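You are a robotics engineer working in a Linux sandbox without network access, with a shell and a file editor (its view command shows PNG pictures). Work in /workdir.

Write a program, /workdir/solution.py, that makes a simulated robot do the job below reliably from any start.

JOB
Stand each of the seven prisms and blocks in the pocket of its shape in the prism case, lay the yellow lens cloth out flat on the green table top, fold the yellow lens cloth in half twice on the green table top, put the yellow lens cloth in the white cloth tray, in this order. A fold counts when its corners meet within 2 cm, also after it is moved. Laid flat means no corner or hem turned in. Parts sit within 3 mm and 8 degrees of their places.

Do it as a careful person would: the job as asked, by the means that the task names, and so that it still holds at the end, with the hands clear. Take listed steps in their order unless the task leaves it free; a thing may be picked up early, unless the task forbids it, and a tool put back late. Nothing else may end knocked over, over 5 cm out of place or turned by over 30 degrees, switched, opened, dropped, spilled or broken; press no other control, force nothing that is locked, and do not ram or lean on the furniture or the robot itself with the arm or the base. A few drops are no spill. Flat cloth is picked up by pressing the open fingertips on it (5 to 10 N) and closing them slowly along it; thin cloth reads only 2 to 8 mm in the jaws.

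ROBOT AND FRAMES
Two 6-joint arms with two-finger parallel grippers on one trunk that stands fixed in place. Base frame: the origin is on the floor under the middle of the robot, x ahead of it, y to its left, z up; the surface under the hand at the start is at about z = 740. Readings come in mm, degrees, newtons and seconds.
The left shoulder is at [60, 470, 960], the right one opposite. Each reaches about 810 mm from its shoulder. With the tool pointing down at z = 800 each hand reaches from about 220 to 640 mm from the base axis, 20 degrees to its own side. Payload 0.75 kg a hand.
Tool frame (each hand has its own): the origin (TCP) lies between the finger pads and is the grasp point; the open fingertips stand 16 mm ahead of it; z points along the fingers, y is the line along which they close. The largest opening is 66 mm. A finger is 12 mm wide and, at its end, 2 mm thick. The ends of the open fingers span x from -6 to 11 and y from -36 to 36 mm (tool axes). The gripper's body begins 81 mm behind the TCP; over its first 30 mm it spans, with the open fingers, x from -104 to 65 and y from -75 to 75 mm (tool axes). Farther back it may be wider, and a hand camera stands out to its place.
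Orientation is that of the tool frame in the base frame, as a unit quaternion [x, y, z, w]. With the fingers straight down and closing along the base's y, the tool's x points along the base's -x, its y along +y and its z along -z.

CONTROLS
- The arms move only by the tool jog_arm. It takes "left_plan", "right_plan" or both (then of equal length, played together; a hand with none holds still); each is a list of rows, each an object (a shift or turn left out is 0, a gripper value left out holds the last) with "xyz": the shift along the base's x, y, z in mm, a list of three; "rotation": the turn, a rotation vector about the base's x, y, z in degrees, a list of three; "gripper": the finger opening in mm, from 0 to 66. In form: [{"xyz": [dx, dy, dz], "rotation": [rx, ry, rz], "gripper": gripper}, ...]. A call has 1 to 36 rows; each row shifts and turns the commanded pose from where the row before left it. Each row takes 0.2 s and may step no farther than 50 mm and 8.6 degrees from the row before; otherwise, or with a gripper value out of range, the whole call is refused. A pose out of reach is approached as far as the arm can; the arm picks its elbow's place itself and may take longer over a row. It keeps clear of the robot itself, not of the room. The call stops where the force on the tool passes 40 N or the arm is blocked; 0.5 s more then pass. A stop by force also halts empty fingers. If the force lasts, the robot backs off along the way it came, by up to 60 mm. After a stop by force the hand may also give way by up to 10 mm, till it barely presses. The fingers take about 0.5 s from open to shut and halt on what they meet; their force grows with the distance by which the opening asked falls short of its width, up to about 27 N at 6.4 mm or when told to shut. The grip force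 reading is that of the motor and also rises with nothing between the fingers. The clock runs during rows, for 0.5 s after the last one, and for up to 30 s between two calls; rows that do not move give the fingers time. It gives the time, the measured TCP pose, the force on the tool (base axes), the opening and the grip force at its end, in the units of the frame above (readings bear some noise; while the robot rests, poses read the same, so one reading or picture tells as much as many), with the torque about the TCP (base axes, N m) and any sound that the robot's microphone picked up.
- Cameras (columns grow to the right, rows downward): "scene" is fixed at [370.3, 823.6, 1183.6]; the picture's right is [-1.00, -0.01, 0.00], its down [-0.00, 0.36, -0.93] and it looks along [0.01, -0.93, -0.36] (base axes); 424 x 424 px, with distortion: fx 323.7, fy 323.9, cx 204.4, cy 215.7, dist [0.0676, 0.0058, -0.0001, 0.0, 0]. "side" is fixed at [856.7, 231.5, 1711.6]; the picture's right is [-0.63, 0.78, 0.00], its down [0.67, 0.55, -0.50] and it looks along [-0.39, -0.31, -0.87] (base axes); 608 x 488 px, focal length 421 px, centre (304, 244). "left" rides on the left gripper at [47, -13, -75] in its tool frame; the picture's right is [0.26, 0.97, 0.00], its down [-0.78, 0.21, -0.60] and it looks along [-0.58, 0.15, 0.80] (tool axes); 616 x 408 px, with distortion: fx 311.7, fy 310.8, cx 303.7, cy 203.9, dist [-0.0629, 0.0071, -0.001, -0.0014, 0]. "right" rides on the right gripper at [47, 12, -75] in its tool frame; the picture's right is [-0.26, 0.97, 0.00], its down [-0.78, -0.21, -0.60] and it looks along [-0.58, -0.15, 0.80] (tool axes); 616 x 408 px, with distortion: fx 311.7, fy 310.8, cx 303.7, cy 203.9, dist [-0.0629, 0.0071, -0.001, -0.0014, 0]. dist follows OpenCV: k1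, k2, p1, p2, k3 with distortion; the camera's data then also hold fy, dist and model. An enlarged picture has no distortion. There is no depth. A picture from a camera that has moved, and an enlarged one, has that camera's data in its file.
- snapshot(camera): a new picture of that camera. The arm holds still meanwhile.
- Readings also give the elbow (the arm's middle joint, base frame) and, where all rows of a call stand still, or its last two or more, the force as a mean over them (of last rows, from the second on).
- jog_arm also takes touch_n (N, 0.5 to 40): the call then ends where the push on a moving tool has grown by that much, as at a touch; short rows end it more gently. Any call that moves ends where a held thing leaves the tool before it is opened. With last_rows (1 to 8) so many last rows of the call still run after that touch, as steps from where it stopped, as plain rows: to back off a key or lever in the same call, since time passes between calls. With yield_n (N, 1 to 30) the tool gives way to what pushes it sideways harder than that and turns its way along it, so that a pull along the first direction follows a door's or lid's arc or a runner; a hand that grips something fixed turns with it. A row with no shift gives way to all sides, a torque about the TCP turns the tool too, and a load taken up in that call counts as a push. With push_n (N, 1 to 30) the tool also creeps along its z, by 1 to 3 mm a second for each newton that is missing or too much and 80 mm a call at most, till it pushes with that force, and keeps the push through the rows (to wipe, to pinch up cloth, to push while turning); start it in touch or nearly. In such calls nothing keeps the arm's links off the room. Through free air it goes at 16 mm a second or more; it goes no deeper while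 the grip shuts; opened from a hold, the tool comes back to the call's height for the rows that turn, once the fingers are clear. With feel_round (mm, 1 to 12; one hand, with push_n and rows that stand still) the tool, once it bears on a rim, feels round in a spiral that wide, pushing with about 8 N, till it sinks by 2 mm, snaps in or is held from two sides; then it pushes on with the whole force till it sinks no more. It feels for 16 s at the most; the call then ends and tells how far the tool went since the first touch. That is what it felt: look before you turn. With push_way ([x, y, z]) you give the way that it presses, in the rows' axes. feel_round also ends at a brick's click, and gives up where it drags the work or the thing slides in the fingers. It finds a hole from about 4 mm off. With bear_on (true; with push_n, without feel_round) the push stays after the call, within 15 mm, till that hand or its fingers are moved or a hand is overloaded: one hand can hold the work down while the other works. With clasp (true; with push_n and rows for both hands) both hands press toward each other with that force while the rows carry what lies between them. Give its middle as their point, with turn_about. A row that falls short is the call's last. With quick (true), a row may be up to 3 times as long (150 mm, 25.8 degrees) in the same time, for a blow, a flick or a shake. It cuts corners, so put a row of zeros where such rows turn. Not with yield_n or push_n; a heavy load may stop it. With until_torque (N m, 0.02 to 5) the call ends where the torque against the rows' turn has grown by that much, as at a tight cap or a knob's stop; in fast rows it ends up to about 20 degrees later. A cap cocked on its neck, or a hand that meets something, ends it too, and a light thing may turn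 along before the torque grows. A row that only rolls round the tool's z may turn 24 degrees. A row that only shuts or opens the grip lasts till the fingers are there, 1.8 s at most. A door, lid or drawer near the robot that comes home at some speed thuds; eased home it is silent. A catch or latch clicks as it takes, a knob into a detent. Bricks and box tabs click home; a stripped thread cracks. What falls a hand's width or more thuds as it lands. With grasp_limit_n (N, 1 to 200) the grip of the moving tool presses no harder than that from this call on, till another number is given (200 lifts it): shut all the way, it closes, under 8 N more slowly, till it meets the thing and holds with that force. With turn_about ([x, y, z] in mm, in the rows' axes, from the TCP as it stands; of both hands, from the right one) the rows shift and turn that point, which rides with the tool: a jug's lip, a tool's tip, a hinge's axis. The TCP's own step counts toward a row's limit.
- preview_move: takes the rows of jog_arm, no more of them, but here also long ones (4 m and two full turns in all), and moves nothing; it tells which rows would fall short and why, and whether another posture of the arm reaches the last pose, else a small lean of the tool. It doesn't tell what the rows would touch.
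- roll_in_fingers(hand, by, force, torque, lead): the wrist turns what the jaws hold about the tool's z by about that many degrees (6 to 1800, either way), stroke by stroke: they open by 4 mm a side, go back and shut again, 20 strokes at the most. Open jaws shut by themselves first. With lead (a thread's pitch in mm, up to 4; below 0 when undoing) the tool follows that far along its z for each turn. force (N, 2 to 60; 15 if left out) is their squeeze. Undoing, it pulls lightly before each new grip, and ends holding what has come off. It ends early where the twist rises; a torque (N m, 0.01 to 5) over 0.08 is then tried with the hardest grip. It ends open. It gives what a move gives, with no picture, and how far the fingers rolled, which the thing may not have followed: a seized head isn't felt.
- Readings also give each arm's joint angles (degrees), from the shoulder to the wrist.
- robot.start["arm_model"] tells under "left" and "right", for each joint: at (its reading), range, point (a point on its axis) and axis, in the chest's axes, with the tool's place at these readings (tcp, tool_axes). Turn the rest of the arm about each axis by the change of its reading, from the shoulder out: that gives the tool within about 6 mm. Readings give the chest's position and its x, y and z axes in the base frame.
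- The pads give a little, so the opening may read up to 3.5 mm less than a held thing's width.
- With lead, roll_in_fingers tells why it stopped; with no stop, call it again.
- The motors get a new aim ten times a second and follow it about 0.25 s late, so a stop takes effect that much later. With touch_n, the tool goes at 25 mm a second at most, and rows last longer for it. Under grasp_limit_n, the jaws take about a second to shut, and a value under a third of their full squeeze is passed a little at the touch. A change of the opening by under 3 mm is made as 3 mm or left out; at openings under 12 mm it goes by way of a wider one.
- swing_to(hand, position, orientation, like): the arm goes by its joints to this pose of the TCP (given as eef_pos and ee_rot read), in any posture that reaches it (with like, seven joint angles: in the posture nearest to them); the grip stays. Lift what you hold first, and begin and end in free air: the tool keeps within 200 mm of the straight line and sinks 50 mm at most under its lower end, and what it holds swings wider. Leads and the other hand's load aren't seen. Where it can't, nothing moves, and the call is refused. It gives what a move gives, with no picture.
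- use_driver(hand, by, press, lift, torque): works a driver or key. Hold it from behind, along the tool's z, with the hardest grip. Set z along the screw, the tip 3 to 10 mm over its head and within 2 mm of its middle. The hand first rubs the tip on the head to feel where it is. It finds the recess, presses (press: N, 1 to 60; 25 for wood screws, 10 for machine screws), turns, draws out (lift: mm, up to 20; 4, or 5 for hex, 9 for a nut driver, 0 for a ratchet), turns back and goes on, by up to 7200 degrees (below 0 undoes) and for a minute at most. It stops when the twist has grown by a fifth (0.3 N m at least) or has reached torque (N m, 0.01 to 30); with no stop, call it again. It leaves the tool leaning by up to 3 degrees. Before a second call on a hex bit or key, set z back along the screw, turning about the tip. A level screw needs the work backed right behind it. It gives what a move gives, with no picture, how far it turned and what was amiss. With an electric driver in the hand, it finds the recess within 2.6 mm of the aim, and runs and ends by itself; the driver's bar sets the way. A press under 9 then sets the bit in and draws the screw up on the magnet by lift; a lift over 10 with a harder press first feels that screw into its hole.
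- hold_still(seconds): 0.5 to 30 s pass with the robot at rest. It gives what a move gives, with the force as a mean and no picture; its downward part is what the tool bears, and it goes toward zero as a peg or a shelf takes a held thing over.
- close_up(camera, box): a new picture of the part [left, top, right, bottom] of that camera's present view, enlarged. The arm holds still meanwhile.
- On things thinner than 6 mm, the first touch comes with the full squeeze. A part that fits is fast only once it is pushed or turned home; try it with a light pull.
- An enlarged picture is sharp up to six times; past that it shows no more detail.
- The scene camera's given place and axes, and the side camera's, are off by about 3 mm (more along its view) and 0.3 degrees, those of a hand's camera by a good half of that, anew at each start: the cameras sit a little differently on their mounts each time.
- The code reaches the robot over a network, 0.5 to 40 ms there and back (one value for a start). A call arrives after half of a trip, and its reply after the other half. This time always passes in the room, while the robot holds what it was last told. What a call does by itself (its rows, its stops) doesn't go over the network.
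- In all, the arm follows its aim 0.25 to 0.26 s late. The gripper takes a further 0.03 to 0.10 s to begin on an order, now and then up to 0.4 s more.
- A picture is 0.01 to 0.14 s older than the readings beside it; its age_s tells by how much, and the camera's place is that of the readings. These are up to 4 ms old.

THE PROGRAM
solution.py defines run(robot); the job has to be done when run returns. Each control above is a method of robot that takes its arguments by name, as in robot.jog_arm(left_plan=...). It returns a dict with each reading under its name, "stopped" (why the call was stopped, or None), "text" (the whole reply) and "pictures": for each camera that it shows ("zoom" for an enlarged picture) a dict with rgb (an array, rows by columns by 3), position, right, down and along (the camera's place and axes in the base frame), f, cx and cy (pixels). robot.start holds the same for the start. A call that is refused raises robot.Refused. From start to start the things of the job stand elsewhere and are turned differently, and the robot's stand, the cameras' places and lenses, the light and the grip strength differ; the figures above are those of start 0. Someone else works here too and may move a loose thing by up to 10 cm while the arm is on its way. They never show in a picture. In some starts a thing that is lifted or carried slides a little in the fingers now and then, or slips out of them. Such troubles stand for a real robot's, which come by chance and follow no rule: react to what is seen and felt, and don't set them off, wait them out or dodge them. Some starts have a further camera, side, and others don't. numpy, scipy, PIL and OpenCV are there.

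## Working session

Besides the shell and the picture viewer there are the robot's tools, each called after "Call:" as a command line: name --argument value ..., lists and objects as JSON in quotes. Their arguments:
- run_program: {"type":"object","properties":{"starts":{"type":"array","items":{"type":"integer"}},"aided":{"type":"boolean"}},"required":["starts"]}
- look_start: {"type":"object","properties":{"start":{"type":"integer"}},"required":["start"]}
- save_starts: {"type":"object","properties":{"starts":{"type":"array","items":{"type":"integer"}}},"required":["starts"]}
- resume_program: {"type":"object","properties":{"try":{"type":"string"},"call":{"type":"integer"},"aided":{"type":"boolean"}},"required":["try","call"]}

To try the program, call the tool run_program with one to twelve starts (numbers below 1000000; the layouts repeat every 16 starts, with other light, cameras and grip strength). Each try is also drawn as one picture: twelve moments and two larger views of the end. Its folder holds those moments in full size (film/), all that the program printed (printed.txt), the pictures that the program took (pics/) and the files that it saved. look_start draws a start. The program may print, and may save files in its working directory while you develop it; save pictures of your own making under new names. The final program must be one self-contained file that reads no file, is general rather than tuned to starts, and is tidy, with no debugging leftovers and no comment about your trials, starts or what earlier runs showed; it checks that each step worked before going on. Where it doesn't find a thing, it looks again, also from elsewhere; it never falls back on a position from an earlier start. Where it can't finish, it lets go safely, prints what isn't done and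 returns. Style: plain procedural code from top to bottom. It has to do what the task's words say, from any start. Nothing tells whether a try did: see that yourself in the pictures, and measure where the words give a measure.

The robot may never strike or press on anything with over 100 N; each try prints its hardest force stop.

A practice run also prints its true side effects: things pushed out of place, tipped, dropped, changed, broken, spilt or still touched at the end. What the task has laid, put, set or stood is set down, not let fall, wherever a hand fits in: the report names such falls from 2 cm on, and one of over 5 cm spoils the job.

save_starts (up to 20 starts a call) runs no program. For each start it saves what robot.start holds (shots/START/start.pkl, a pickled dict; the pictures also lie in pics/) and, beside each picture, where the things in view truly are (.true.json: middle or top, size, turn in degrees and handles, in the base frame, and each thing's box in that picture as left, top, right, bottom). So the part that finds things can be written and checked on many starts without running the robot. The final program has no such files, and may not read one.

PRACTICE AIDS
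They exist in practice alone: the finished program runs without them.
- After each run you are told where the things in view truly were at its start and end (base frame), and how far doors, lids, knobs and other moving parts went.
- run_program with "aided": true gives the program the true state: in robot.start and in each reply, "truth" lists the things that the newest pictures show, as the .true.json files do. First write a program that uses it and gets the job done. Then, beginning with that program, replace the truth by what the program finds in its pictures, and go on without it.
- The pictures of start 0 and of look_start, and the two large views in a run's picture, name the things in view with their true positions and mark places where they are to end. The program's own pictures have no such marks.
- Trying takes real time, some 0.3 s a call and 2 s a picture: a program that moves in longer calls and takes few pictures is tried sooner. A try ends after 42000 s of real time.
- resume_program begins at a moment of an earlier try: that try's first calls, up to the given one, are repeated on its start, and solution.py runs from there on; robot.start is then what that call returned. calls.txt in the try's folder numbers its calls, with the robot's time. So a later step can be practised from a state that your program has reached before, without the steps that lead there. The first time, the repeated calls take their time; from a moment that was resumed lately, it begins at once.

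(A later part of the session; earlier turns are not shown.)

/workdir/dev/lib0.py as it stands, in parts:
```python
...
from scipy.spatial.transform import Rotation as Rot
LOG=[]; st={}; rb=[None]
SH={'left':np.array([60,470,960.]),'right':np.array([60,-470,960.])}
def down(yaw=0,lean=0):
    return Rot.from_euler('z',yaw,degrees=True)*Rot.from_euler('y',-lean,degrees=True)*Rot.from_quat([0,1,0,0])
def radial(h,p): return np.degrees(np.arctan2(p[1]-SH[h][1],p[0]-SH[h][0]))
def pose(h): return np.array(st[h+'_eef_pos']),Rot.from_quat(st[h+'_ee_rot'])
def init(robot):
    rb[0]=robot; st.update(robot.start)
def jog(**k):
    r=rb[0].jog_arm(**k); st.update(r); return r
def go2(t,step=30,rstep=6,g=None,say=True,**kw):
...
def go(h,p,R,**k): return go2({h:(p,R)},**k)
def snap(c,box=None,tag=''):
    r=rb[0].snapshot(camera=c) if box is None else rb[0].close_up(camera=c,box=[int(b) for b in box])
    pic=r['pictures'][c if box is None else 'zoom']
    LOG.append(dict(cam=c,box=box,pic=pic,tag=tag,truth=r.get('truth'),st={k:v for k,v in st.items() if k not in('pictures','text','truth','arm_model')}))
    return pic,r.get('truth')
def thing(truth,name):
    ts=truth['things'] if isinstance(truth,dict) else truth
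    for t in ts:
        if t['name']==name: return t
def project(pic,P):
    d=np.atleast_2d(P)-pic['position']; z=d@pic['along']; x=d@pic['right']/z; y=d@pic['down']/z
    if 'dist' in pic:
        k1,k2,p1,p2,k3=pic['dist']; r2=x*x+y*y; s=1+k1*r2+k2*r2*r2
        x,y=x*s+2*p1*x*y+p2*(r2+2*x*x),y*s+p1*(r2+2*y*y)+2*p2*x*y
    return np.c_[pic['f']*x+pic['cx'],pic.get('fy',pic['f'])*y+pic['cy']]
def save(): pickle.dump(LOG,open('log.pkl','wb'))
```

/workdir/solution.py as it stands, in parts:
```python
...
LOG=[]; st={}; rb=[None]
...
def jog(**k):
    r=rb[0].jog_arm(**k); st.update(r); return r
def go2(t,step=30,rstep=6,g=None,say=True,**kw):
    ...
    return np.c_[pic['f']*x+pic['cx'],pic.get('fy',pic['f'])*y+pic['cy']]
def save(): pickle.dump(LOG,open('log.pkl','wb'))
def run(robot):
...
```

View /workdir/v/a.png

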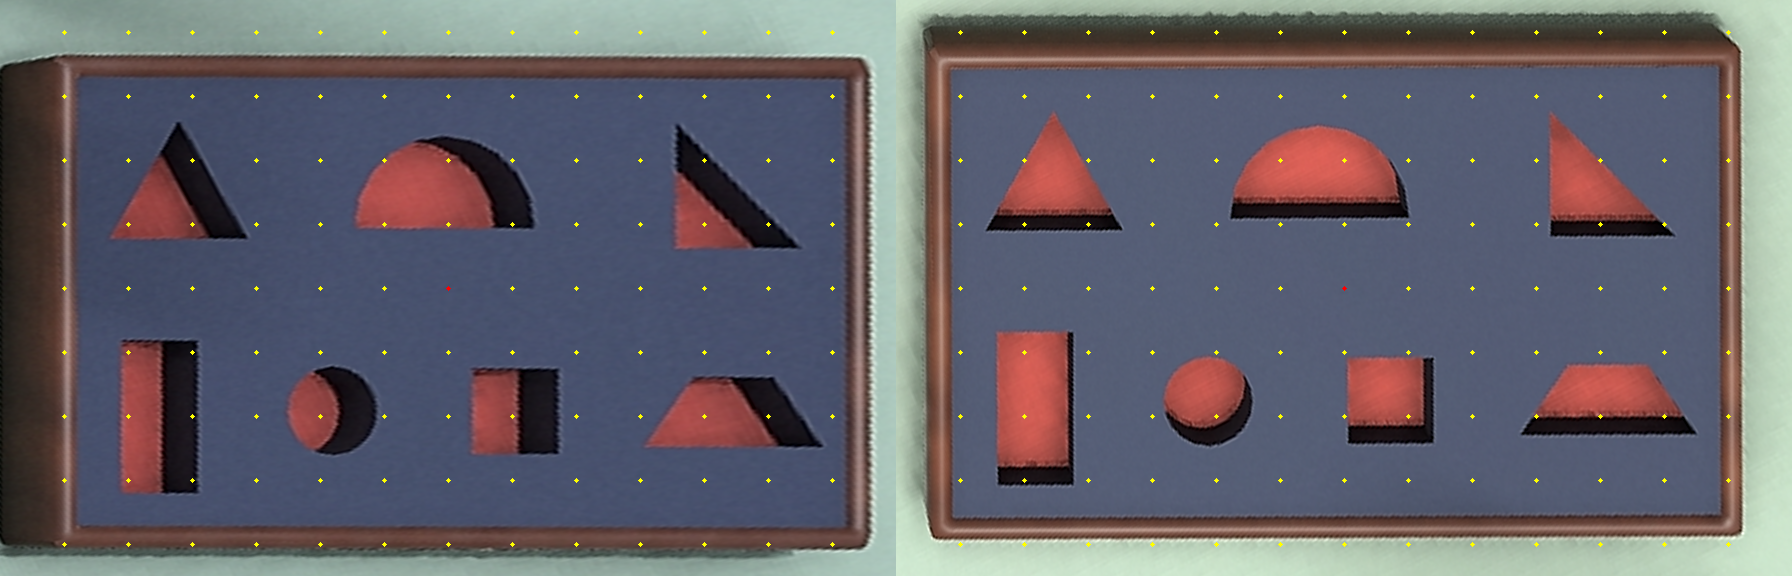

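```bash
cd /workdir; cat > dev/casefit.py <<'EOF'
import sys; sys.path.insert(0,'dev')
from lib0 import *
from scipy.optimize import least_squares
from scipy.ndimage import map_coordinates, gaussian_filter
def offset(poly,d):
    poly=np.array(poly,float); e=np.roll(poly,-1,0)-poly; e/=np.linalg.norm(e,axis=1)[:,None]; n=np.c_[e[:,1],-e[:,0]]; n0=np.roll(n,1,0)
    return poly+d*(n+n0)/(1+(n*n0).sum(1))[:,None]
a=np.linspace(0,np.pi,13); b=np.linspace(0,2*np.pi,25)[:-1]
POL={'tri':offset([[-20,-11.55],[20,-11.55],[0,23.09]],1)+[-88,32],
 'half':offset(np.c_[27*np.cos(a),27*np.sin(a)],1)+[-5,24],
 'right':offset([[0,0],[36,0],[0,36]],1)+[68,18],
 'obl':offset([[-11,-23],[11,-23],[11,23],[-11,23]],1)+[-94,-36],
 'rod':np.c_[14*np.cos(b),14*np.sin(b)]+[-40,-34],
 'cube':offset([[-12.5,-12.5],[12.5,-12.5],[12.5,12.5],[-12.5,12.5]],1)+[17,-34],
 'trap':offset([[-26,-10],[26,-10],[12,10],[-12,10]],1)+[85,-34],
 'foam':np.array([[-120,-70],[-120,70],[120,70],[120,-70.]])}
def samples():
    P=[];N=[];I=[]
    for k,p in POL.items():
        for i in range(len(p)):
            A,B=p[i],p[(i+1)%len(p)];L=np.linalg.norm(B-A); e=(B-A)/L
            ts=[L/2] if L<9 else np.linspace(2.5,L-2.5,int(L/(3 if k!='foam' else 8)))
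            for t in ts: P.append(A+t*e);N.append([e[1],-e[0]]);I.append((k,i))
    return np.c_[np.array(P),np.zeros(len(P))],np.c_[np.array(N),np.zeros(len(P))],I
P,N,I=samples(); isf=np.array([i[0]=='foam' for i in I])
def proj(pic,R,t,X):
    return project(pic,X@R.T+t)
def track(pic,R,t,ranges=(25,12,6,3,2)):
    rgb=pic['rgb'].astype(float); F=gaussian_filter(rgb[...,2]-0.4*rgb[...,0]-0.25*rgb[...,1],0.7); H,W=F.shape
    blue=gaussian_filter(((rgb[...,2]>1.12*rgb[...,1])&(rgb[...,2]>1.15*rgb[...,0])&(rgb[...,2]>35)).astype(float),1)
    for rg in ranges:
        u=proj(pic,R,t,P); tg=proj(pic,R,t,P+0.1*np.cross([0,0,1],N))-u; tg/=np.linalg.norm(tg,axis=1)[:,None]; n=np.c_[tg[:,1],-tg[:,0]]; n*=np.sign((n*(proj(pic,R,t,P+.1*N)-u)).sum(1))[:,None]
        s=np.arange(-rg,rg+.01,.25); q=u[:,None]+s[None,:,None]*n[:,None]
        at=lambda im,d: map_coordinates(im,[q[...,1]+d*n[:,1,None],q[...,0]+d*n[:,0,None]],order=1,mode='nearest')
        g=(at(F,1)-at(F,-1))*(at(blue,3)>.5)
        j=g.argmax(1); ok=(g.max(1)>8)&(j>0)&(j<len(s)-1)&(u[:,0]>3)&(u[:,0]<W-4)&(u[:,1]>3)&(u[:,1]<H-4)
        w=np.clip(g-.6*g.max(1)[:,None],0,None)*(abs(s[None]-s[j][:,None])<2); d=(w*s).sum(1)/(w.sum(1)+1e-9)
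        m=u+d[:,None]*n
        if rg<4: ok&=~isf
        def res(x): return ((proj(pic,Rot.from_rotvec(x[:3]).as_matrix()@R,t+x[3:],P[ok])-m[ok])*n[ok]).sum(1)
        if ok.sum()<20: return None
        r=least_squares(res,np.zeros(6),loss='cauchy',f_scale=rg/8,x_scale=[.01]*3+[1]*3)
        R=Rot.from_rotvec(r.x[:3]).as_matrix()@R;t=t+r.x[3:]
    e=np.full(len(P),np.nan); e[ok]=-r.fun/((proj(pic,R,t,P+N)-u)*n).sum(1)[ok]
    return R,t,e,np.median(abs(r.fun)),(abs(r.fun)<.7).sum()
if __name__=='__main__':
  out={};E=[]
  for r in ['003_start6','003_start0','003_start14']:
    L=pickle.load(open(f'runs/{r}/log.pkl','rb')); tt=thing(L[0]['truth'],'prism case'); c=np.array(tt['centre'])+[0,0,9]; R0=Rot.from_euler('z',tt['yaw'],degrees=True).as_matrix()
    out[r]=[]
    for e in L[2:]:
        pic=e['pic']; best=None
        for dx in (0,-12,12):
          for dy in (0,-12,12):
            o=track(pic,R0,c+[dx,dy,0],ranges=(25,12,6,3,2) if e['tag']=='cal' else (40,25,12,6,3,2))
            if o and (best is None or o[4]>best[4]): best=o
        if not best: continue
        R,t,er,med,n=best
        Rc=R0@R.T  # correction: true = Rc(x - t)+c
        p=np.array(e['st']['left_eef_pos']); pt=Rc@(p-t)+c; Rt=Rot.from_quat(e['st']['left_ee_rot'])
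        rv=Rot.from_matrix(Rc).as_rotvec(degrees=True)
        if r!='003_start14': print(e['tag'],p.round(),np.round(e['st']['left_joint angles']).astype(int),'dp',(pt-p).round(1),'dr',rv.round(1),round(med,2),n)
        if n>60 and med<.4:
            out[r].append((e['st'],pt,Rc@Rt.as_matrix(),e['tag']))
            if e['tag']=='zoom':E.append(er)
  pickle.dump(out,open('dev/cal.pkl','wb'))
  E=np.array(E)
  for k in POL:
    if k!='foam': print(k,[round(float(np.nanmedian(E[:,[i==(k,j) for i in I]])),2) for j in range(len(POL[k]))])
EOF
python3 dev/casefit.py 2>/dev/null
```

```text
cal [522. 415. 885.] [ 7 27  0 86  0 67  1] dp [-4.9  0.6  3.2] dr [ 4.  -0.2 -4.2] 0.31 181
zoom [522. 415. 885.] [ 7 27  0 86  0 67  1] dp [-3.2  1.7  3.5] dr [ 3.7  0.5 -4.4] 0.17 139
cal [538. 408. 978.] [ 7 33  0 57  0 99  2] dp [-2.4  1.2  5.7] dr [ 3.9  0.4 -2.6] 0.26 197
zoom [538. 408. 978.] [ 7 33  0 57  0 99  2] dp [1.9 3.6 5.5] dr [ 3.3  1.5 -2.8] 0.32 170
cal [569. 404. 943.] [  7  59   0  17   0 123   2] dp [-6.4  0.5  4. ] dr [ 3.2  0.8 -1.6] 0.24 196
zoom [569. 404. 943.] [  7  59   0  17   0 123   2] dp [-6.2 -0.3  2.7] dr [ 3.3  0.9 -1.6] 0.41 165
cal [538. 260. 907.] [ 33  50   0  46 -26 100  90] dp [-2.9 -6.7  8.8] dr [ 3.6 -1.  -2.8] 0.3 213
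cal [464. 531. 924.] [ -19    9    0  109   26   56 -100] dp [-5.1 -0.5 -0.1] dr [ 4.   1.4 -4.5] 0.33 221
cal [530. 410. 880.] [ 8 29  0 83 -3 69  9] dp [-1.1  1.9  5.7] dr [ 3.5  1.  -4.3] 0.28 167
cal [501. 516. 901.] [-14  22   0  92  21  68 -81] dp [-5.   1.2 -0.1] dr [ 3.9  1.2 -4.4] 0.35 225
cal [428. 514. 885.] [-24   7   0 127  52  45 -88] dp [-9.  -6.7 -4.3] dr [ 3.2  0.7 -5.6] 0.24 232
cal [485. 386. 878.] [ 18  15   0 110 -22  43  48] dp [-1.6 -2.8  4.5] dr [ 3.9 -0.4 -4.8] 0.32 214
cal [501. 356. 911.] [ 20  21   0  91 -14  65  52] dp [-2.1 -1.5  5.5] dr [ 4.1 -0.6 -4.1] 0.36 209
cal [492. 293. 879.] [ 35  29   0  90 -35  67 101] dp [ 0.5 -7.3  8.4] dr [ 3.7 -1.  -4.2] 0.28 235
cal [469. 439. 887.] [  3  10   0 112   4  44 -29] dp [-2.6 -0.3  2.6] dr [ 4.   0.7 -4.7] 0.26 236
cal [549. 405. 902.] [ 6 30  0 76  3 72 55] dp [-3.9 -4.5  1.6] dr [ 5.  -0.  -3.7] 0.32 143
cal [484. 288. 904.] [ 34  26   0  87 -26  72  85] dp [-0.6 -4.3  7.5] dr [ 3.6 -0.9 -3.9] 0.34 228
cal [496. 452. 931.] [  3  14   0  98  -1  60 -63] dp [-3.3  0.3  2.8] dr [ 4.7 -0.3 -3.8] 0.29 195
cal [565. 360. 915.] [ 15  48   0  43  -7 102  49] dp [-2.7 -3.6  5.5] dr [ 4.3 -0.2 -2.6] 0.24 161
cal [549. 425. 896.] [  7  40   0  61  -4  91 -40] dp [0.7 3.4 6.6] dr [ 3.8  0.9 -3.2] 0.2 181
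cal [526. 437. 922.] [-1 26  0 81 12 75 15] dp [-8.1 -1.3  0.6] dr [ 4.4 -0.3 -4.1] 0.33 185
cal [536. 516. 914.] [-14  33   0  72  22  85 -80] dp [-3.5  2.9 -0.4] dr [ 3.8  1.3 -3.9] 0.26 222
cal [536. 338. 930.] [ 20  30   0  71 -11  80  80] dp [-3.1 -3.4  5.8] dr [ 4.2 -0.8 -3.6] 0.34 171
cal [510. 265. 890.] [ 37  37   0  74 -32  79 110] dp [-0.1 -7.9  8.7] dr [ 3.7 -1.1 -3.7] 0.38 222
cal [480. 440. 899.] [ -1  13   0 106  13  53 -14] dp [-6.3 -0.4 -0.5] dr [ 4.1  0.2 -4.8] 0.34 197
cal [483. 404. 869.] [ 10  11   0 118  -6  27  40] dp [-4.1 -5.   0.7] dr [ 3.9  0.  -5.3] 0.26 201
cal [468. 401. 845.] [ 14  11   0 130 -56  11  90] dp [-1.7 -8.7  1.3] dr [ 3.9 -0.5 -5. ] 0.26 214
cal [465. 360. 853.] [ 28  14   0 124 -64  31 122] dp [ 0.8 -9.7  5.3] dr [ 3.6 -1.  -5.3] 0.21 219
cal [485. 314. 878.] [ 33  22   0 103 -39  54 114] dp [ 1.1 -7.3  7.2] dr [ 3.6 -1.  -4.7] 0.26 205
cal [502. 505. 874.] [-17  24   0  98  32  62 -79] dp [-7.2 -1.1 -2.8] dr [ 3.6  0.8 -4.9] 0.29 214
cal [509. 446. 861.] [ -3  24   0  97  16  56 -12] dp [-5.7 -1.2  0.7] dr [ 3.9  0.8 -4.7] 0.33 156
cal [496. 314. 931.] [ 29  25   0  83 -23  76  63] dp [-0.9 -3.   7.4] dr [ 4.  -0.8 -3.7] 0.33 201
cal [505. 558. 930.] [ -21   23    0   86   24   75 -101] dp [-4.   2.2 -1.2] dr [ 3.7  1.5 -4.3] 0.26 218
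cal [528. 116. 900.] [ 37  63   0  16   1 102   8] dp [-0.7  7.6  0.4] dr [ 2.8 -0.4 -0.3] 0.22 197
zoom [528. 116. 900.] [ 37  63   0  16   1 102   8] dp [-0.2  7.9  1. ] dr [ 2.5 -0.4 -0.3] 0.3 163
cal [529. 116. 902.] [ 37  64   0  15   1 102   8] dp [-0.3  7.2  2.2] dr [ 2.5 -0.7 -0.2] 0.22 195
zoom [529. 116. 902.] [ 37  64   0  15   1 102   8] dp [0.  7.8 1.8] dr [ 2.3 -0.6 -0.3] 0.31 167
cal [529. 116. 902.] [ 37  64   0  15   1 102   8] dp [-0.4  7.2  2.2] dr [ 2.5 -0.8 -0.2] 0.21 195
zoom [529. 116. 902.] [ 37  64   0  15   1 102   8] dp [0.  7.8 1.8] dr [ 2.3 -0.6 -0.3] 0.31 169
cal [525. 104. 901.] [ 39  64   0  14  -1 101  14] dp [-0.9  7.6  2.4] dr [ 2.1 -0.6 -0.5] 0.23 202
cal [559. 256. 908.] [ 16  34   0  73  23  65 -89] dp [ 0.2 -0.  -0.4] dr [ 2.6  0.  -2. ] 0.24 259
cal [555. 134. 895.] [35 63  0 17 -3 98 -2] dp [0.8 9.5 0.1] dr [ 3.1 -0.2  0.1] 0.21 192
cal [584. 224. 912.] [ 19  50   0  41  20  86 -69] dp [1.8 1.  0.2] dr [ 2.9 -0.1 -1.3] 0.24 236
cal [513. 257. 871.] [ 13  26   0  98  46  47 -72] dp [-3.  -2.2 -1.9] dr [ 2. -0. -3.] 0.24 207
cal [507. 115. 882.] [ 43  38   0  69 -16  59  37] dp [2.7 3.  4.3] dr [ 2.4 -1.  -1.5] 0.23 224
cal [509.  83. 912.] [ 45  54   0  33 -12  89  42] dp [1.7 3.7 5.3] dr [ 2.5 -1.  -0.6] 0.25 207
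cal [465.  32. 878.] [ 57  56   0  41 -32  82  83] dp [0.8 1.9 8.4] dr [ 2.1 -1.4 -0.7] 0.19 247
cal [519. 172. 884.] [ 32  34   0  74   3  58 -27] dp [2.6 2.5 1.1] dr [ 2.5 -0.6 -1.9] 0.25 202
cal [554. 122. 902.] [35 62  0 18  0 96 31] dp [0.9 9.5 2.7] dr [ 2.7 -0.7  0. ] 0.21 191
cal [458.  33. 917.] [ 56  55   0  32 -25  92  69] dp [0.8 3.6 8.1] dr [ 2.  -1.3 -0.4] 0.19 240
cal [549. 170. 918.] [ 32  42   0  54  -2  75 -62] dp [2.6 0.1 3.4] dr [ 2.9 -0.6 -1.1] 0.3 205
cal [553. 134. 914.] [ 37  62   0  16  -9 100 -26] dp [0.4 6.4 3.4] dr [ 2.6 -0.6  0.1] 0.25 199
cal [552. 132. 912.] [ 38  62   0  16  -9  99 -26] dp [2.1 7.7 4.8] dr [ 2.6 -0.8  0.3] 0.25 205
cal [546. 143. 896.] [ 35  63   0  18  -3 101 -12] dp [1.7 6.7 4.1] dr [ 2.8 -0.8 -0. ] 0.23 198
cal [565. 160. 914.] [ 30  63   0  13   4 102 -27] dp [-1.   3.7  1.7] dr [ 2.9 -0.2 -0.4] 0.28 201
cal [550. 122. 901.] [ 36  65   0  11  -1 100   9] dp [ 3.1  0.7 14.7] dr [ 1.6 -2.8 -0.1] 0.23 187
cal [496.  39. 910.] [ 53  65   0  14 -26  96  64] dp [-1.9  4.9  9. ] dr [ 1.4 -1.6  0.2] 0.21 202
cal [527. 166. 894.] [29 39  0 65 11 68 -8] dp [1.4 3.  0.5] dr [ 2.8 -0.4 -1.7] 0.23 214
cal [510. 136. 868.] [37 32  0 84 -3 41 36] dp [0.5 3.2 0.4] dr [ 2.2 -0.6 -2.3] 0.22 197
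cal [498. 138. 843.] [ 40  30   0  97 -21  21  51] dp [0.3 0.9 0.8] dr [ 2.2 -0.8 -2.3] 0.2 190
cal [478. 102. 862.] [ 50  32   0  92 -46  36  95] dp [1.9 0.8 4.7] dr [ 2.  -1.5 -1.8] 0.2 199
cal [473.  54. 879.] [ 55  44   0  62 -32  65  96] dp [1.2 2.  7.2] dr [ 2.1 -1.4 -1.1] 0.2 222
cal [578. 214. 872.] [ 17  50   0  50  29  78 -62] dp [ 0.7  0.7 -1.5] dr [ 2.8  0.1 -1.8] 0.25 223
cal [559. 156. 873.] [28 50  0 47 12 76 -4] dp [1.2 2.5 0.4] dr [ 2.9 -0.4 -1.6] 0.26 179
cal [488.  58. 913.] [ 50  62   0  17 -19  99  43] dp [0.1 9.3 2.8] dr [ 2.8 -0.5  0.2] 0.23 219
cal [605. 262. 925.] [ 13  61   0  19  24 101 -83] dp [ 1.2  3.  -0.6] dr [ 2.9  0.2 -0.6] 0.25 252
tri [-0.15, -0.34, -0.05]
half [-0.38, -0.36, -0.12, -0.05, -0.17, -0.18, -0.15, -0.12, -0.08, -0.12, -0.38, -0.36, -0.16]
right [-0.04, -0.06, -0.23]
obl [0.04, -0.22, -0.13, -0.08]
rod [-0.26, -0.35, -0.37, -0.43, -0.41, -0.39, -0.34, -0.28, -0.26, -0.26, -0.33, -0.3, -0.34, -0.24, -0.06, -0.07, -0.04, -0.05, -0.04, -0.05, -0.05, -0.16, -0.19, -0.25]
cube [-0.03, -0.32, -0.32, -0.07]
trap [-0.03, -0.23, -0.33, -0.25]
```

```bash
cd /workdir; cat > dev/kin.py <<'EOF'
import sys; sys.path.insert(0,'dev')
from lib0 import *
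from scipy.optimize import least_squares
AM=pickle.load(open('shots/0/start.pkl','rb'))['arm_model']
J=[0,1,3,4,5,6]
def fk(h,q,full=False):
    m=AM[h]; R=np.eye(3); t=np.zeros(3); ax=[];pt=[]
    for j,a in zip(J,q):
        w=R@np.array(m['axis'][j]); w/=np.linalg.norm(w); p=R@np.array(m['point'][j])+t
        r=Rot.from_rotvec(w*np.radians(a-m['at'][j])).as_matrix(); R=r@R; t=r@(t-p)+p; ax.append(w);pt.append(p+[0,0,960])
    P=R@np.array(m['tcp'])+t+[0,0,960]; T=R@np.array(m['tool_axes']).T
    return (P,T,np.array(ax),np.array(pt)) if full else (P,T)
def grav(h,q):
    P,T,ax,pt=fk(h,q,True)
    cm=[((pt[1]+pt[2])/2,0.8,1),((pt[2]+pt[4])/2,0.7,2),(pt[4]+T[:,2]*90-T[:,0]*12,0.9,5)]
    tq=np.zeros(6)
    for c,m,k in cm:
        for j in range(k+1): tq[j]+=ax[j]@np.cross(c-pt[j],[0,0,-9.81*m])/1000
    return tq
if __name__=='__main__':
  D=pickle.load(open('dev/cal.pkl','rb'))
  for r,dd in D.items():
    dd=[d for d in dd if d[3]=='cal']
    Q=[np.array(d[0]['left_joint angles'])[J] for d in dd]
    e=[fk('left',q)[0]-d[0]['left_eef_pos'] for q,d in zip(Q,dd)]; print(r,'fk err',np.abs(e).max(0).round(2))
    G=[grav('left',q) for q in Q]
    S=[np.sign(Q[i]-Q[i-1]) if i else np.zeros(6) for i in range(len(Q))]
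    for mode in range(5):
        def res(x):
            o=[]
            for q,g,s,d in zip(Q,G,S,dd):
                dq=x[:6].copy()
                if mode>=2: dq+=x[18:24]*g
                if mode==3: dq+=x[24:30]*s
                if mode==4: dq+=x[24:30]*np.tanh(g*10)
                P,T=fk('left',q+dq); P0,T0=fk('left',q); P=P-P0+d[0]['left_eef_pos']; T=T@T0.T@Rot.from_quat(d[0]['left_ee_rot']).as_matrix()
                if mode>=1:
                    P=P+x[6:9]+T@x[12:15]; T=Rot.from_rotvec(x[9:12],degrees=True).as_matrix()@T@Rot.from_rotvec(x[15:18],degrees=True).as_matrix()
                o.append(np.r_[P-d[1],3*Rot.from_matrix(T@d[2].T).as_rotvec(degrees=True)])
            return np.r_[np.ravel(o),x[:6]/10,x[6:9]/5,x[9:12]/1,x[12:15]/2,x[15:18]/.3,x[18:]/3]
        s=least_squares(res,np.zeros(30),loss='soft_l1')
        o=s.fun[:6*len(dd)].reshape(-1,6); print(' mode',mode,'mad',(1.48*np.median(abs(o),0)/[1,1,1,3,3,3]).round(2),'off',s.x[:6].round(1),'base',s.x[6:12].round(1),'cam',s.x[12:18].round(1),'g',s.x[18:24].round(2),'s',s.x[24:].round(2))
EOF
python3 dev/kin.py
```

```text
003_start6 fk err [0.5  0.6  0.69]
 mode 0 mad [1.81 3.55 1.39 0.38 0.43 0.16] off [ 1.7 -0.4  0.3 -4.1  0.7 -1.1] base [0. 0. 0. 0. 0. 0.] cam [0. 0. 0. 0. 0. 0.] g [0. 0. 0. 0. 0. 0.] s [0. 0. 0. 0. 0. 0.]
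 mode 1 mad [0.71 1.22 0.87 0.17 0.21 0.19] off [ 1.3 -0.4 -0.1 -3.7  0.7 -1.3] base [ 0.  -2.2 -1.5  0.7  0.4 -0.1] cam [ 3.1  1.1 -1.2  0.3  0.   0. ] g [0. 0. 0. 0. 0. 0.] s [0. 0. 0. 0. 0. 0.]
 mode 2 mad [0.67 0.97 0.89 0.16 0.15 0.18] off [ 1.4 -1.1  0.4 -3.7  0.7 -1.3] base [ 0.6 -1.9 -3.3  0.7  0.6 -0.1] cam [ 3.3  1.1 -1.2  0.2 -0.   0. ] g [ 0.    0.06 -0.12 -0.    0.12 -0.25] s [0. 0. 0. 0. 0. 0.]
 mode 3 mad [0.71 1.07 0.84 0.18 0.19 0.15] off [ 1.4 -1.1  0.4 -3.7  0.7 -1.3] base [ 0.7 -2.1 -3.3  0.7  0.6 -0.1] cam [ 3.3  1.2 -1.2  0.2  0.   0. ] g [ 0.    0.06 -0.12  0.01  0.07 -0.55] s [ 0.02  0.02  0.01 -0.01 -0.03 -0.05]
 mode 4 mad [0.69 0.92 0.95 0.18 0.14 0.16] off [ 1.4 -1.   0.3 -3.7  0.7 -1.3] base [ 0.6 -2.  -3.3  0.7  0.6 -0.1] cam [ 3.4  1.1 -1.3  0.2 -0.   0. ] g [ 0.    0.06 -0.1   0.34  0.21 -0.01] s [-0.   -0.09  0.03 -0.13 -0.03 -0.08]
003_start0 fk err [0.33 0.59 0.57]
 mode 0 mad [1.88 2.49 1.11 0.37 0.36 0.26] off [ 0.4  0.2 -0.8 -2.6  1.5 -0.4] base [0. 0. 0. 0. 0. 0.] cam [0. 0. 0. 0. 0. 0.] g [0. 0. 0. 0. 0. 0.] s [0. 0. 0. 0. 0. 0.]
 mode 1 mad [1.15 2.13 0.98 0.17 0.15 0.18] off [ 0.6 -0.  -0.6 -2.7  1.1 -0.2] base [-0.7 -0.5  0.6  0.1  0.5 -0. ] cam [-0.   3.1  1.8  0.   0.1  0. ] g [0. 0. 0. 0. 0. 0.] s [0. 0. 0. 0. 0. 0.]
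 mode 2 mad [0.91 1.85 0.74 0.2  0.19 0.15] off [ 0.6  0.1  1.1 -2.7  1.1 -0.2] base [-1.2  0.2 -0.9  0.3  0.5 -0. ] cam [0.  3.  1.3 0.1 0.2 0. ] g [-0.   -0.01 -0.53 -0.6   0.01 -0.14] s [0. 0. 0. 0. 0. 0.]
 mode 3 mad [0.83 1.8  0.64 0.24 0.14 0.1 ] off [ 0.7  0.5  0.3 -2.9  1.  -0.2] base [-1.   0.8 -0.6  0.1  0.7  0.1] cam [0.3 2.8 0.2 0.  0.2 0. ] g [-0.   -0.04 -0.33 -0.45  0.42  0.11] s [-0.11  0.02 -0.02 -0.01  0.1  -0.09]
 mode 4 mad [0.9  1.57 0.87 0.26 0.25 0.13] off [ 0.7  0.1  1.4 -2.7  1.  -0.2] base [-1.1  0.3 -0.3  0.2  0.5 -0. ] cam [0.  3.  1.4 0.  0.2 0. ] g [-0.   -0.01 -0.64  0.29 -0.45  0.  ] s [ 0.    0.01  0.13 -0.3   0.3   0.05]
003_start14 fk err [0.65 0.63 0.63]
 mode 0 mad [1.16 1.28 0.81 0.3  0.31 0.21] off [ 0.8  0.2 -0.3 -2.   0.1  4.8] base [0. 0. 0. 0. 0. 0.] cam [0. 0. 0. 0. 0. 0.] g [0. 0. 0. 0. 0. 0.] s [0. 0. 0. 0. 0. 0.]
 mode 1 mad [0.5  0.89 0.6  0.2  0.13 0.15] off [ 0.8  0.2 -0.2 -1.5  0.1  5. ] base [ 0.3  0.   1.   0.5 -0.4 -0.3] cam [-0.1  0.8  0.6 -0.1  0.  -0. ] g [0. 0. 0. 0. 0. 0.] s [0. 0. 0. 0. 0. 0.]
 mode 2 mad [0.54 0.95 0.54 0.2  0.12 0.14] off [ 0.8  0.2 -0.  -1.6  0.1  5. ] base [ 0.3  0.   1.2  0.5 -0.4 -0.3] cam [-0.1  0.8  0.8 -0.1 -0.  -0. ] g [ 0.    0.01 -0.07  0.08 -0.04  0.38] s [0. 0. 0. 0. 0. 0.]
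 mode 3 mad [0.51 0.99 0.51 0.2  0.16 0.15] off [ 0.9  0.3 -0.1 -1.6  0.1  5. ] base [ 0.4  0.3  1.   0.4 -0.4 -0.2] cam [ 0.1  0.7  0.5 -0.1 -0.  -0. ] g [ 0.   -0.   -0.04  0.06 -0.1   0.26] s [-0.04  0.01 -0.04 -0.03 -0.05 -0.08]
 mode 4 mad [0.53 0.94 0.53 0.19 0.11 0.15] off [ 0.8  0.2  0.  -1.6  0.1  5. ] base [ 0.4  0.1  1.3  0.4 -0.4 -0.3] cam [-0.   0.8  0.8 -0.1  0.  -0. ] g [ 0.    0.01 -0.08  0.27 -0.24  0.02] s [ 0.    0.02  0.   -0.07  0.04  0.14]
```

```bash
cd /workdir; python3 - <<'EOF'
s=open('dev/lib0.py').read()
s=s.replace("LOG=[]; st={}; rb=[None]","LOG=[]; st={}; rb=[None]\n_f=[]\ndef print(*a):\n    if not _f: _f.append(open('out.txt','w'))\n    _f[0].write(' '.join(map(str,a))+'\\n'); _f[0].flush()\n")
open('dev/lib1.py','w').write(s)
EOF
cat > dev/e2.py <<'EOF'
def zoomat(cam,P,half):
    u=project(rb[0].start['pictures'][cam],P)[0]
    return snap(cam,[u[0]-half,u[1]-half,u[0]+half,u[1]+half],'fixed')
def run(robot):
    init(robot)
    tr=robot.start['truth']; t=thing(tr,'yellow lens cloth'); C=np.array(t['own_corners']); c=np.array(t['centre']); h='right'
    d=c-C[2]; d[2]=0; d/=np.linalg.norm(d); p=C[2]+d*22
    yaw=radial(h,p); r=np.linalg.norm((p-SH[h])[:2]); lean=max(0,(r-570)/2.8)
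    R=down(yaw,lean)
    go(h,[p[0],p[1],860],R,g=50); snap(h)
    go(h,[p[0],p[1],785],R); go(h,[p[0],p[1],785],R); snap(h)
    r=go(h,[p[0],p[1],735],R,step=4,touch_n=5); print(r['text']); snap(h)
    t0=time.time()
    r=jog(right_plan=[dict(gripper=g) for g in [50,50,50,45,40,35,30,25,20,15,10,5,0,0]],push_n=7); print(r['text'],time.time()-t0); snap(h)
    go(h,[p[0],p[1],850],R); snap(h)
    go(h,[p[0]-60,p[1]+50,1050],down(yaw,30)); zoomat('scene',[p[0],p[1],900],80)
    y0=c[1]+250
    t0=time.time()
    go2({h:([450,y0,1220],down(45,70)),'left':([330,y0+330,1000],down(-70,55))}); print(time.time()-t0)
    pic,tr=snap('left'); print(thing(tr,'yellow lens cloth'))
    zoomat('scene',[450,y0,1000],110); zoomat('side',[450,y0,1000],150)
    robot.hold_still(seconds=2); snap('left'); snap('right')
    save()
EOF
cat dev/lib1.py dev/e2.py > solution.py
cat > dev/sheet.py <<'EOF'
import sys,glob,cv2,numpy as np
# sheet.py run cols width [from to] [filter]
run=sys.argv[1]; cols=int(sys.argv[2]); w=int(sys.argv[3])
fs=[f for f in sorted(glob.glob(f'runs/{run}/pics/*.png'),key=lambda f:int(f.split('/')[-1].split('_')[0])) if '/000_' not in f]
if len(sys.argv)>5: fs=fs[int(sys.argv[4]):int(sys.argv[5]) or None]
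h=w*2//3; ims=[]
for f in fs:
    im=cv2.imread(f); s=min(w/im.shape[1],h/im.shape[0]); im=cv2.resize(im,None,fx=s,fy=s,interpolation=cv2.INTER_AREA)[:h,:w]
    o=np.zeros((h,w,3),np.uint8); o[:im.shape[0],:im.shape[1]]=im; cv2.putText(o,f.split('/')[-1][:-4],(3,14),0,.5,(0,255,255),1); ims.append(o)
while len(ims)%cols: ims.append(np.zeros((h,w,3),np.uint8))
cv2.imwrite('v/a.png',np.vstack([np.hstack(ims[i:i+cols]) for i in range(0,len(ims),cols)])); print(len(fs))
EOF
```

```text
(no output)
```

Call:
run_program --starts '[1]' --aided true

```text
start 1: the program crashed; ended at 20 s after 13 calls; force stops 0; side effects: lens cloth is still touched; picture: runs/004_start1/film.png
truly, at the start (base frame, mm): prism case middle [589.0, 359.0, 749.0], turned -54.0 degrees; triangular prism middle [312.0, 317.0, 761.0], turned -65.0 degrees; half round block middle [307.0, 475.0, 761.0], turned -98.0 degrees; right angle prism middle [387.0, 527.0, 761.0], turned 12.0 degrees; oblong block middle [303.0, 395.0, 761.0], turned -10.0 degrees; round rod lens middle [398.0, 250.0, 755.0], turned 97.0 degrees; splitter cube middle [365.0, 428.0, 761.0], turned -70.0 degrees; trapezoid prism middle [383.0, 337.0, 761.0], turned 130.0 degrees; yellow lens cloth middle [562.0, -253.0, 755.0], its own corners [[566.0, -176.0, 741.0], [595.0, -231.0, 742.0], [619.0, -382.0, 741.0], [512.0, -257.0, 745.0]], 23% lying open; green table top top [635.0, 350.0, 740.0], turned -90.0 degrees; white cloth tray inside top [383.0, -244.0, 743.0], turned -106.0 degrees; white cloth tray middle [383.0, -244.0, 752.0], turned -106.0 degrees; black pad middle [335.0, 400.0, 743.0], turned -90.0 degrees
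truly, at the end (base frame, mm): prism case middle [589.0, 359.0, 749.0], turned -54.0 degrees; triangular prism middle [312.0, 317.0, 761.0], turned -65.0 degrees; half round block middle [307.0, 475.0, 761.0], turned -98.0 degrees; right angle prism middle [387.0, 527.0, 761.0], turned 12.0 degrees; oblong block middle [303.0, 395.0, 761.0], turned -10.0 degrees; round rod lens middle [398.0, 250.0, 755.0], turned 97.0 degrees; splitter cube middle [365.0, 428.0, 761.0], turned -70.0 degrees; trapezoid prism middle [383.0, 337.0, 761.0], turned 130.0 degrees; yellow lens cloth middle [545.0, -300.0, 846.0], its own corners [[531.0, -206.0, 741.0], [568.0, -346.0, 762.0], [579.0, -312.0, 1034.0], [588.0, -362.0, 785.0]], 14% lying open; green table top top [635.0, 350.0, 740.0], turned -90.0 degrees; white cloth tray inside top [383.0, -244.0, 743.0], turned -106.0 degrees; black pad middle [335.0, 400.0, 743.0], turned -90.0 degrees; white cloth tray middle [383.0, -244.0, 752.0], turned -106.0 degrees
Traceback (most recent call last):
  File "solution.py", line 68, in run
    go(h,[p[0]-60,p[1]+50,1050],down(yaw,30)); zoomat('scene',[p[0],p[1],900],80)
                                               ~~~~~~^^^^^^^^^^^^^^^^^^^^^^^^^^^^
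  File "solution.py", line 55, in zoomat
    return snap(cam,[u[0]-half,u[1]-half,u[0]+half,u[1]+half],'fixed')
  File "solution.py", line 38, in snap
    r=rb[0].snapshot(camera=c) if box is None else rb[0].close_up(camera=c,box=[int(b) for b in box])
                                                   ~~~~~~~~~~~~~~^^^^^^^^^^^^^^^^^^^^^^^^^^^^^^^^^^^^
Refused: -31 is not a number from 0 to 424
```

```bash
cd /workdir; grep -v "^left_\|^chest\|elbow\|joint" runs/004_start1/out.txt; python3 dev/sheet.py 004_start1 4 480
```

```text
go right [ 610. -362.  860.] -> [603.9, -359.5, 863.8] [ 0.9  0.4 -0.3] None 3.4 [-19.1, -4.1, -1.1] 50.1
go right [ 610. -362.  785.] -> [614.9, -361.8, 788.7] [ 0.5 -0.1  0.1] None 4.5 [0.8, 0.3, 4.4] 50.1
go right [ 610. -362.  785.] -> [607.5, -365.2, 773.7] [-0.2  0.6  0.2] None 5.2 [11.1, 2.3, -0.1] 50.1
go right [ 610. -362.  735.] -> [608.8, -364.5, 769.9] [0.1 0.2 0.2] stopped in row 5 (right hand): the force on the tool changed by as much as was asked; the commanded pose now lies on the row's line, as far along as the tool got 6.7 [5.5, 1.0, -1.8] 50.1
clock: 6.7
right_eef_pos: [608.8, -364.5, 769.9]
right_ee_rot: [-0.099, 0.995, 0.001, -0.002]
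right_force: [5.5, 1.0, -1.8]
right_moment: [-0.03, -0.26, 0.02]
right_opening: 50.1
right_gripper_force: 0.2
stopped in row 5 (right hand): the force on the tool changed by as much as was asked; the commanded pose now lies on the row's line, as far along as the tool got
clock: 16.7
right_eef_pos: [612.7, -364.1, 757.4]
right_ee_rot: [-0.098, 0.995, -0.002, 0.01]
right_force: [-7.9, -1.2, 11.3]
right_mean force: [-6.26, -1.1, 8.8]
right_moment: [-0.06, 0.28, 0.01]
right_opening: 2.5
right_gripper_force: 3.5
go right [ 610. -362.  850.] -> [602.4, -364.6, 815.2] [-0.8  3.1  0.1] None 18.1 [-1.3, -0.1, -5.5] 2.0
go right [ 550. -312. 1050.] -> [562.6, -307.6, 1059.3] [-0.  -0.4 -0.2] None 20.4 [13.3, 4.8, 3.5] 2.0
5
```

View /workdir/v/a.png

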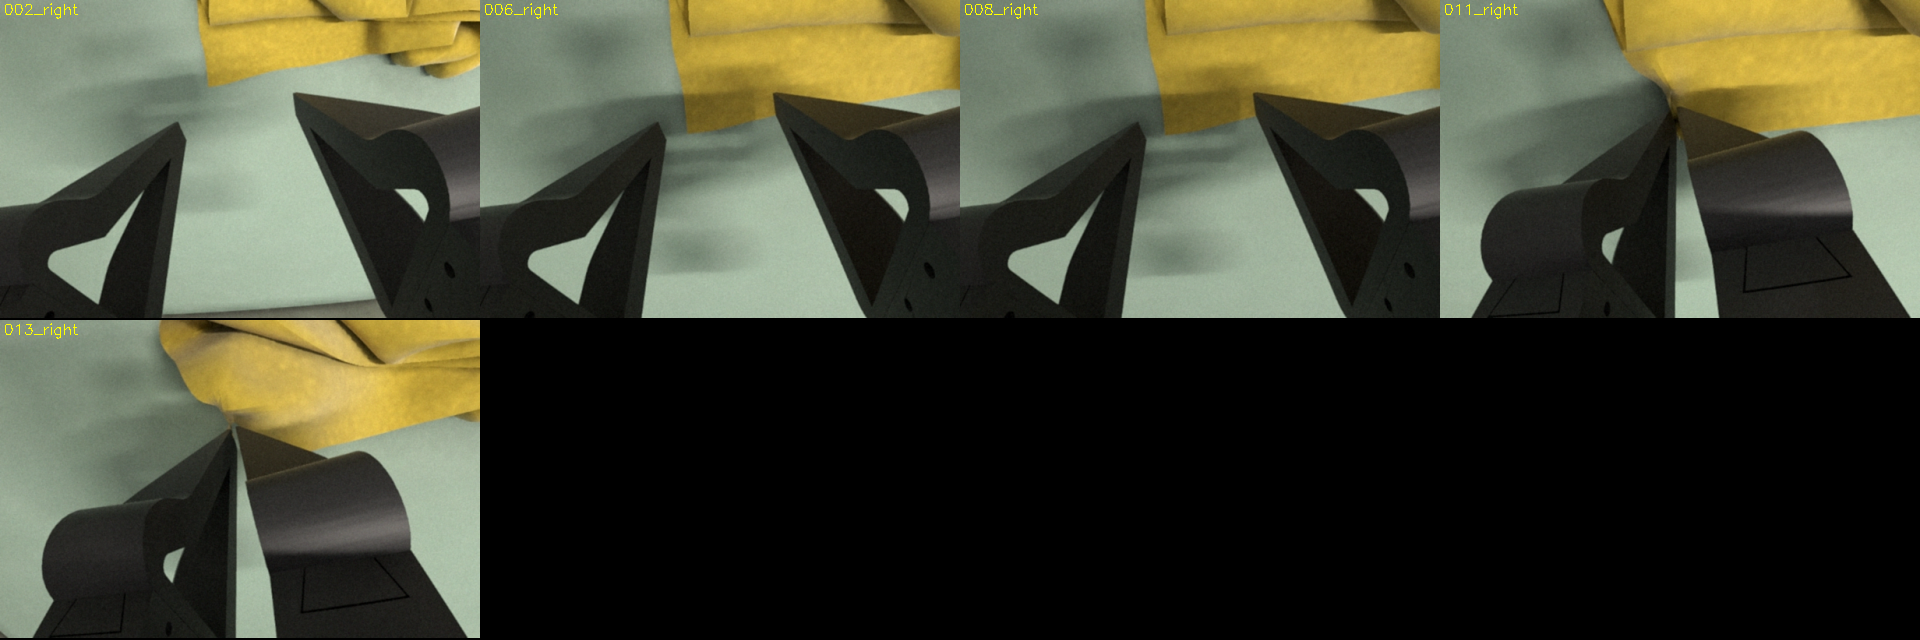

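```bash
cd /workdir; python3 - <<'EOF'
s=open('dev/lib1.py').read()
s=s.replace("""    r=rb[0].jog_arm(**k); st.update(r); return r""","""    r=rb[0].jog_arm(**k); st.update(r); CALLS.append((k,{a:b for a,b in r.items() if a not in('pictures','truth')})); return r""")
s=s.replace("LOG=[];","LOG=[]; CALLS=[];")
s=s.replace("def save(): pickle.dump(LOG,open('log.pkl','wb'))","""def save(): pickle.dump(LOG,open('log.pkl','wb')); pickle.dump(CALLS,open('calls.pkl','wb'))
def zoomat(cam,P,half):
    pic=rb[0].start['pictures'].get(cam) or snap(cam)[0]; H,W=pic['rgb'].shape[:2]
    u=np.clip(project(pic,P)[0],half,[W-half,H-half])
    return snap(cam,[u[0]-half,u[1]-half,u[0]+half,u[1]+half],'fixed')""")
open('dev/lib1.py','w').write(s)
s=open('dev/e2.py').read()
s=s[s.index('def run'):]
s=s.replace("    robot.hold_still","""    for yw in(0,90,):
        go(h,[450,y0,1220],Rot.from_euler('z',yw-30,degrees=True)*down(45,70)); snap('left')
    robot.hold_still""")
open('dev/e2.py','w').write(s)
EOF
cat dev/lib1.py dev/e2.py > solution.py
```

```text
(no output)
```

Call:
run_program --starts '[1]' --aided true

```text
start 1: the program ran to its end; ended at 32 s after 24 calls; force stops 0; side effects: lens cloth is still touched; picture: runs/005_start1/film.png
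truly, at the start (base frame, mm): prism case middle [589.0, 359.0, 749.0], turned -54.0 degrees; triangular prism middle [312.0, 317.0, 761.0], turned -65.0 degrees; half round block middle [307.0, 475.0, 761.0], turned -98.0 degrees; right angle prism middle [387.0, 527.0, 761.0], turned 12.0 degrees; oblong block middle [303.0, 395.0, 761.0], turned -10.0 degrees; round rod lens middle [398.0, 250.0, 755.0], turned 97.0 degrees; splitter cube middle [365.0, 428.0, 761.0], turned -70.0 degrees; trapezoid prism middle [383.0, 337.0, 761.0], turned 130.0 degrees; yellow lens cloth middle [562.0, -253.0, 755.0], its own corners [[566.0, -176.0, 741.0], [595.0, -231.0, 742.0], [619.0, -382.0, 741.0], [512.0, -257.0, 745.0]], 23% lying open; green table top top [635.0, 350.0, 740.0], turned -90.0 degrees; white cloth tray inside top [383.0, -244.0, 743.0], turned -106.0 degrees; white cloth tray middle [383.0, -244.0, 752.0], turned -106.0 degrees; black pad middle [335.0, 400.0, 743.0], turned -90.0 degrees
truly, at the end (base frame, mm): prism case middle [589.0, 359.0, 749.0], turned -54.0 degrees; triangular prism middle [312.0, 317.0, 761.0], turned -65.0 degrees; half round block middle [307.0, 475.0, 761.0], turned -98.0 degrees; right angle prism middle [387.0, 527.0, 761.0], turned 12.0 degrees; oblong block middle [303.0, 395.0, 761.0], turned -10.0 degrees; round rod lens middle [398.0, 250.0, 755.0], turned 97.0 degrees; splitter cube middle [365.0, 428.0, 761.0], turned -70.0 degrees; trapezoid prism middle [383.0, 337.0, 761.0], turned 130.0 degrees; yellow lens cloth middle [447.0, -4.0, 994.0], its own corners [[423.0, -54.0, 806.0], [433.0, 21.0, 920.0], [443.0, 19.0, 1216.0], [408.0, 41.0, 939.0]], 11% lying open; green table top top [635.0, 350.0,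 740.0], turned -90.0 degrees; white cloth tray inside top [383.0, -244.0, 743.0], turned -106.0 degrees; black pad middle [335.0, 400.0, 743.0], turned -90.0 degrees
```

```bash
cd /workdir; tail -9 runs/005_start1/out.txt; python3 dev/sheet.py 005_start1 3 600 5 0
```

```text
chest axes: [[1.0, 0.0, 0.0002], [0.0, 1.0, -0.0001], [-0.0002, 0.0001, 1.0]] 22.319177865982056
go right [ 610. -362.  850.] -> [602.0, -364.6, 815.1] [-0.8  3.1  0.1] None 18.2 [-1.2, -0.1, -5.8] 2.0
go right [ 550. -312. 1050.] -> [562.5, -308.3, 1059.6] [ 0.1 -0.6 -0.2] None 20.5 [13.2, 4.8, 3.4] 2.0
go right [ 450.   -3. 1220.] -> [448.3, -5.7, 1230.4] [ 0.8 -0.5  0.2] None 24.2 [-8.0, -10.9, -6.4] 2.0
go left [ 330.  327. 1000.] -> [329.1, 327.0, 1006.9] [-0.4 -0.1 -0.6] None 24.2 [1.0, -1.7, 4.4] 66.0
6.930572032928467
{'name': 'yellow lens cloth', 'centre': [450.0, 3.0, 1003.0], 'corners': [[428.0, -41.0, 859.0], [497.0, 7.0, 920.0], [450.0, 72.0, 955.0], [377.0, 21.0, 857.0]], 'top_z': 1222.0, 'own_corners': [[397.0, -9.0, 815.0], [461.0, 38.0, 930.0], [474.0, 9.0, 1222.0], [450.0, 72.0, 955.0]], 'lies_open': 0.11}
go right [ 450.   -3. 1220.] -> [448.9, 1.9, 1221.0] [-0.7 -0.7  0.6] None 26.0 [-6.2, -16.4, -10.3] 2.0
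go right [ 450.   -3. 1220.] -> [450.7, -2.1, 1220.7] [ 0.2  1.5 -5.5] None 29.6 [-7.3, -3.2, -2.1] 2.0
8
```

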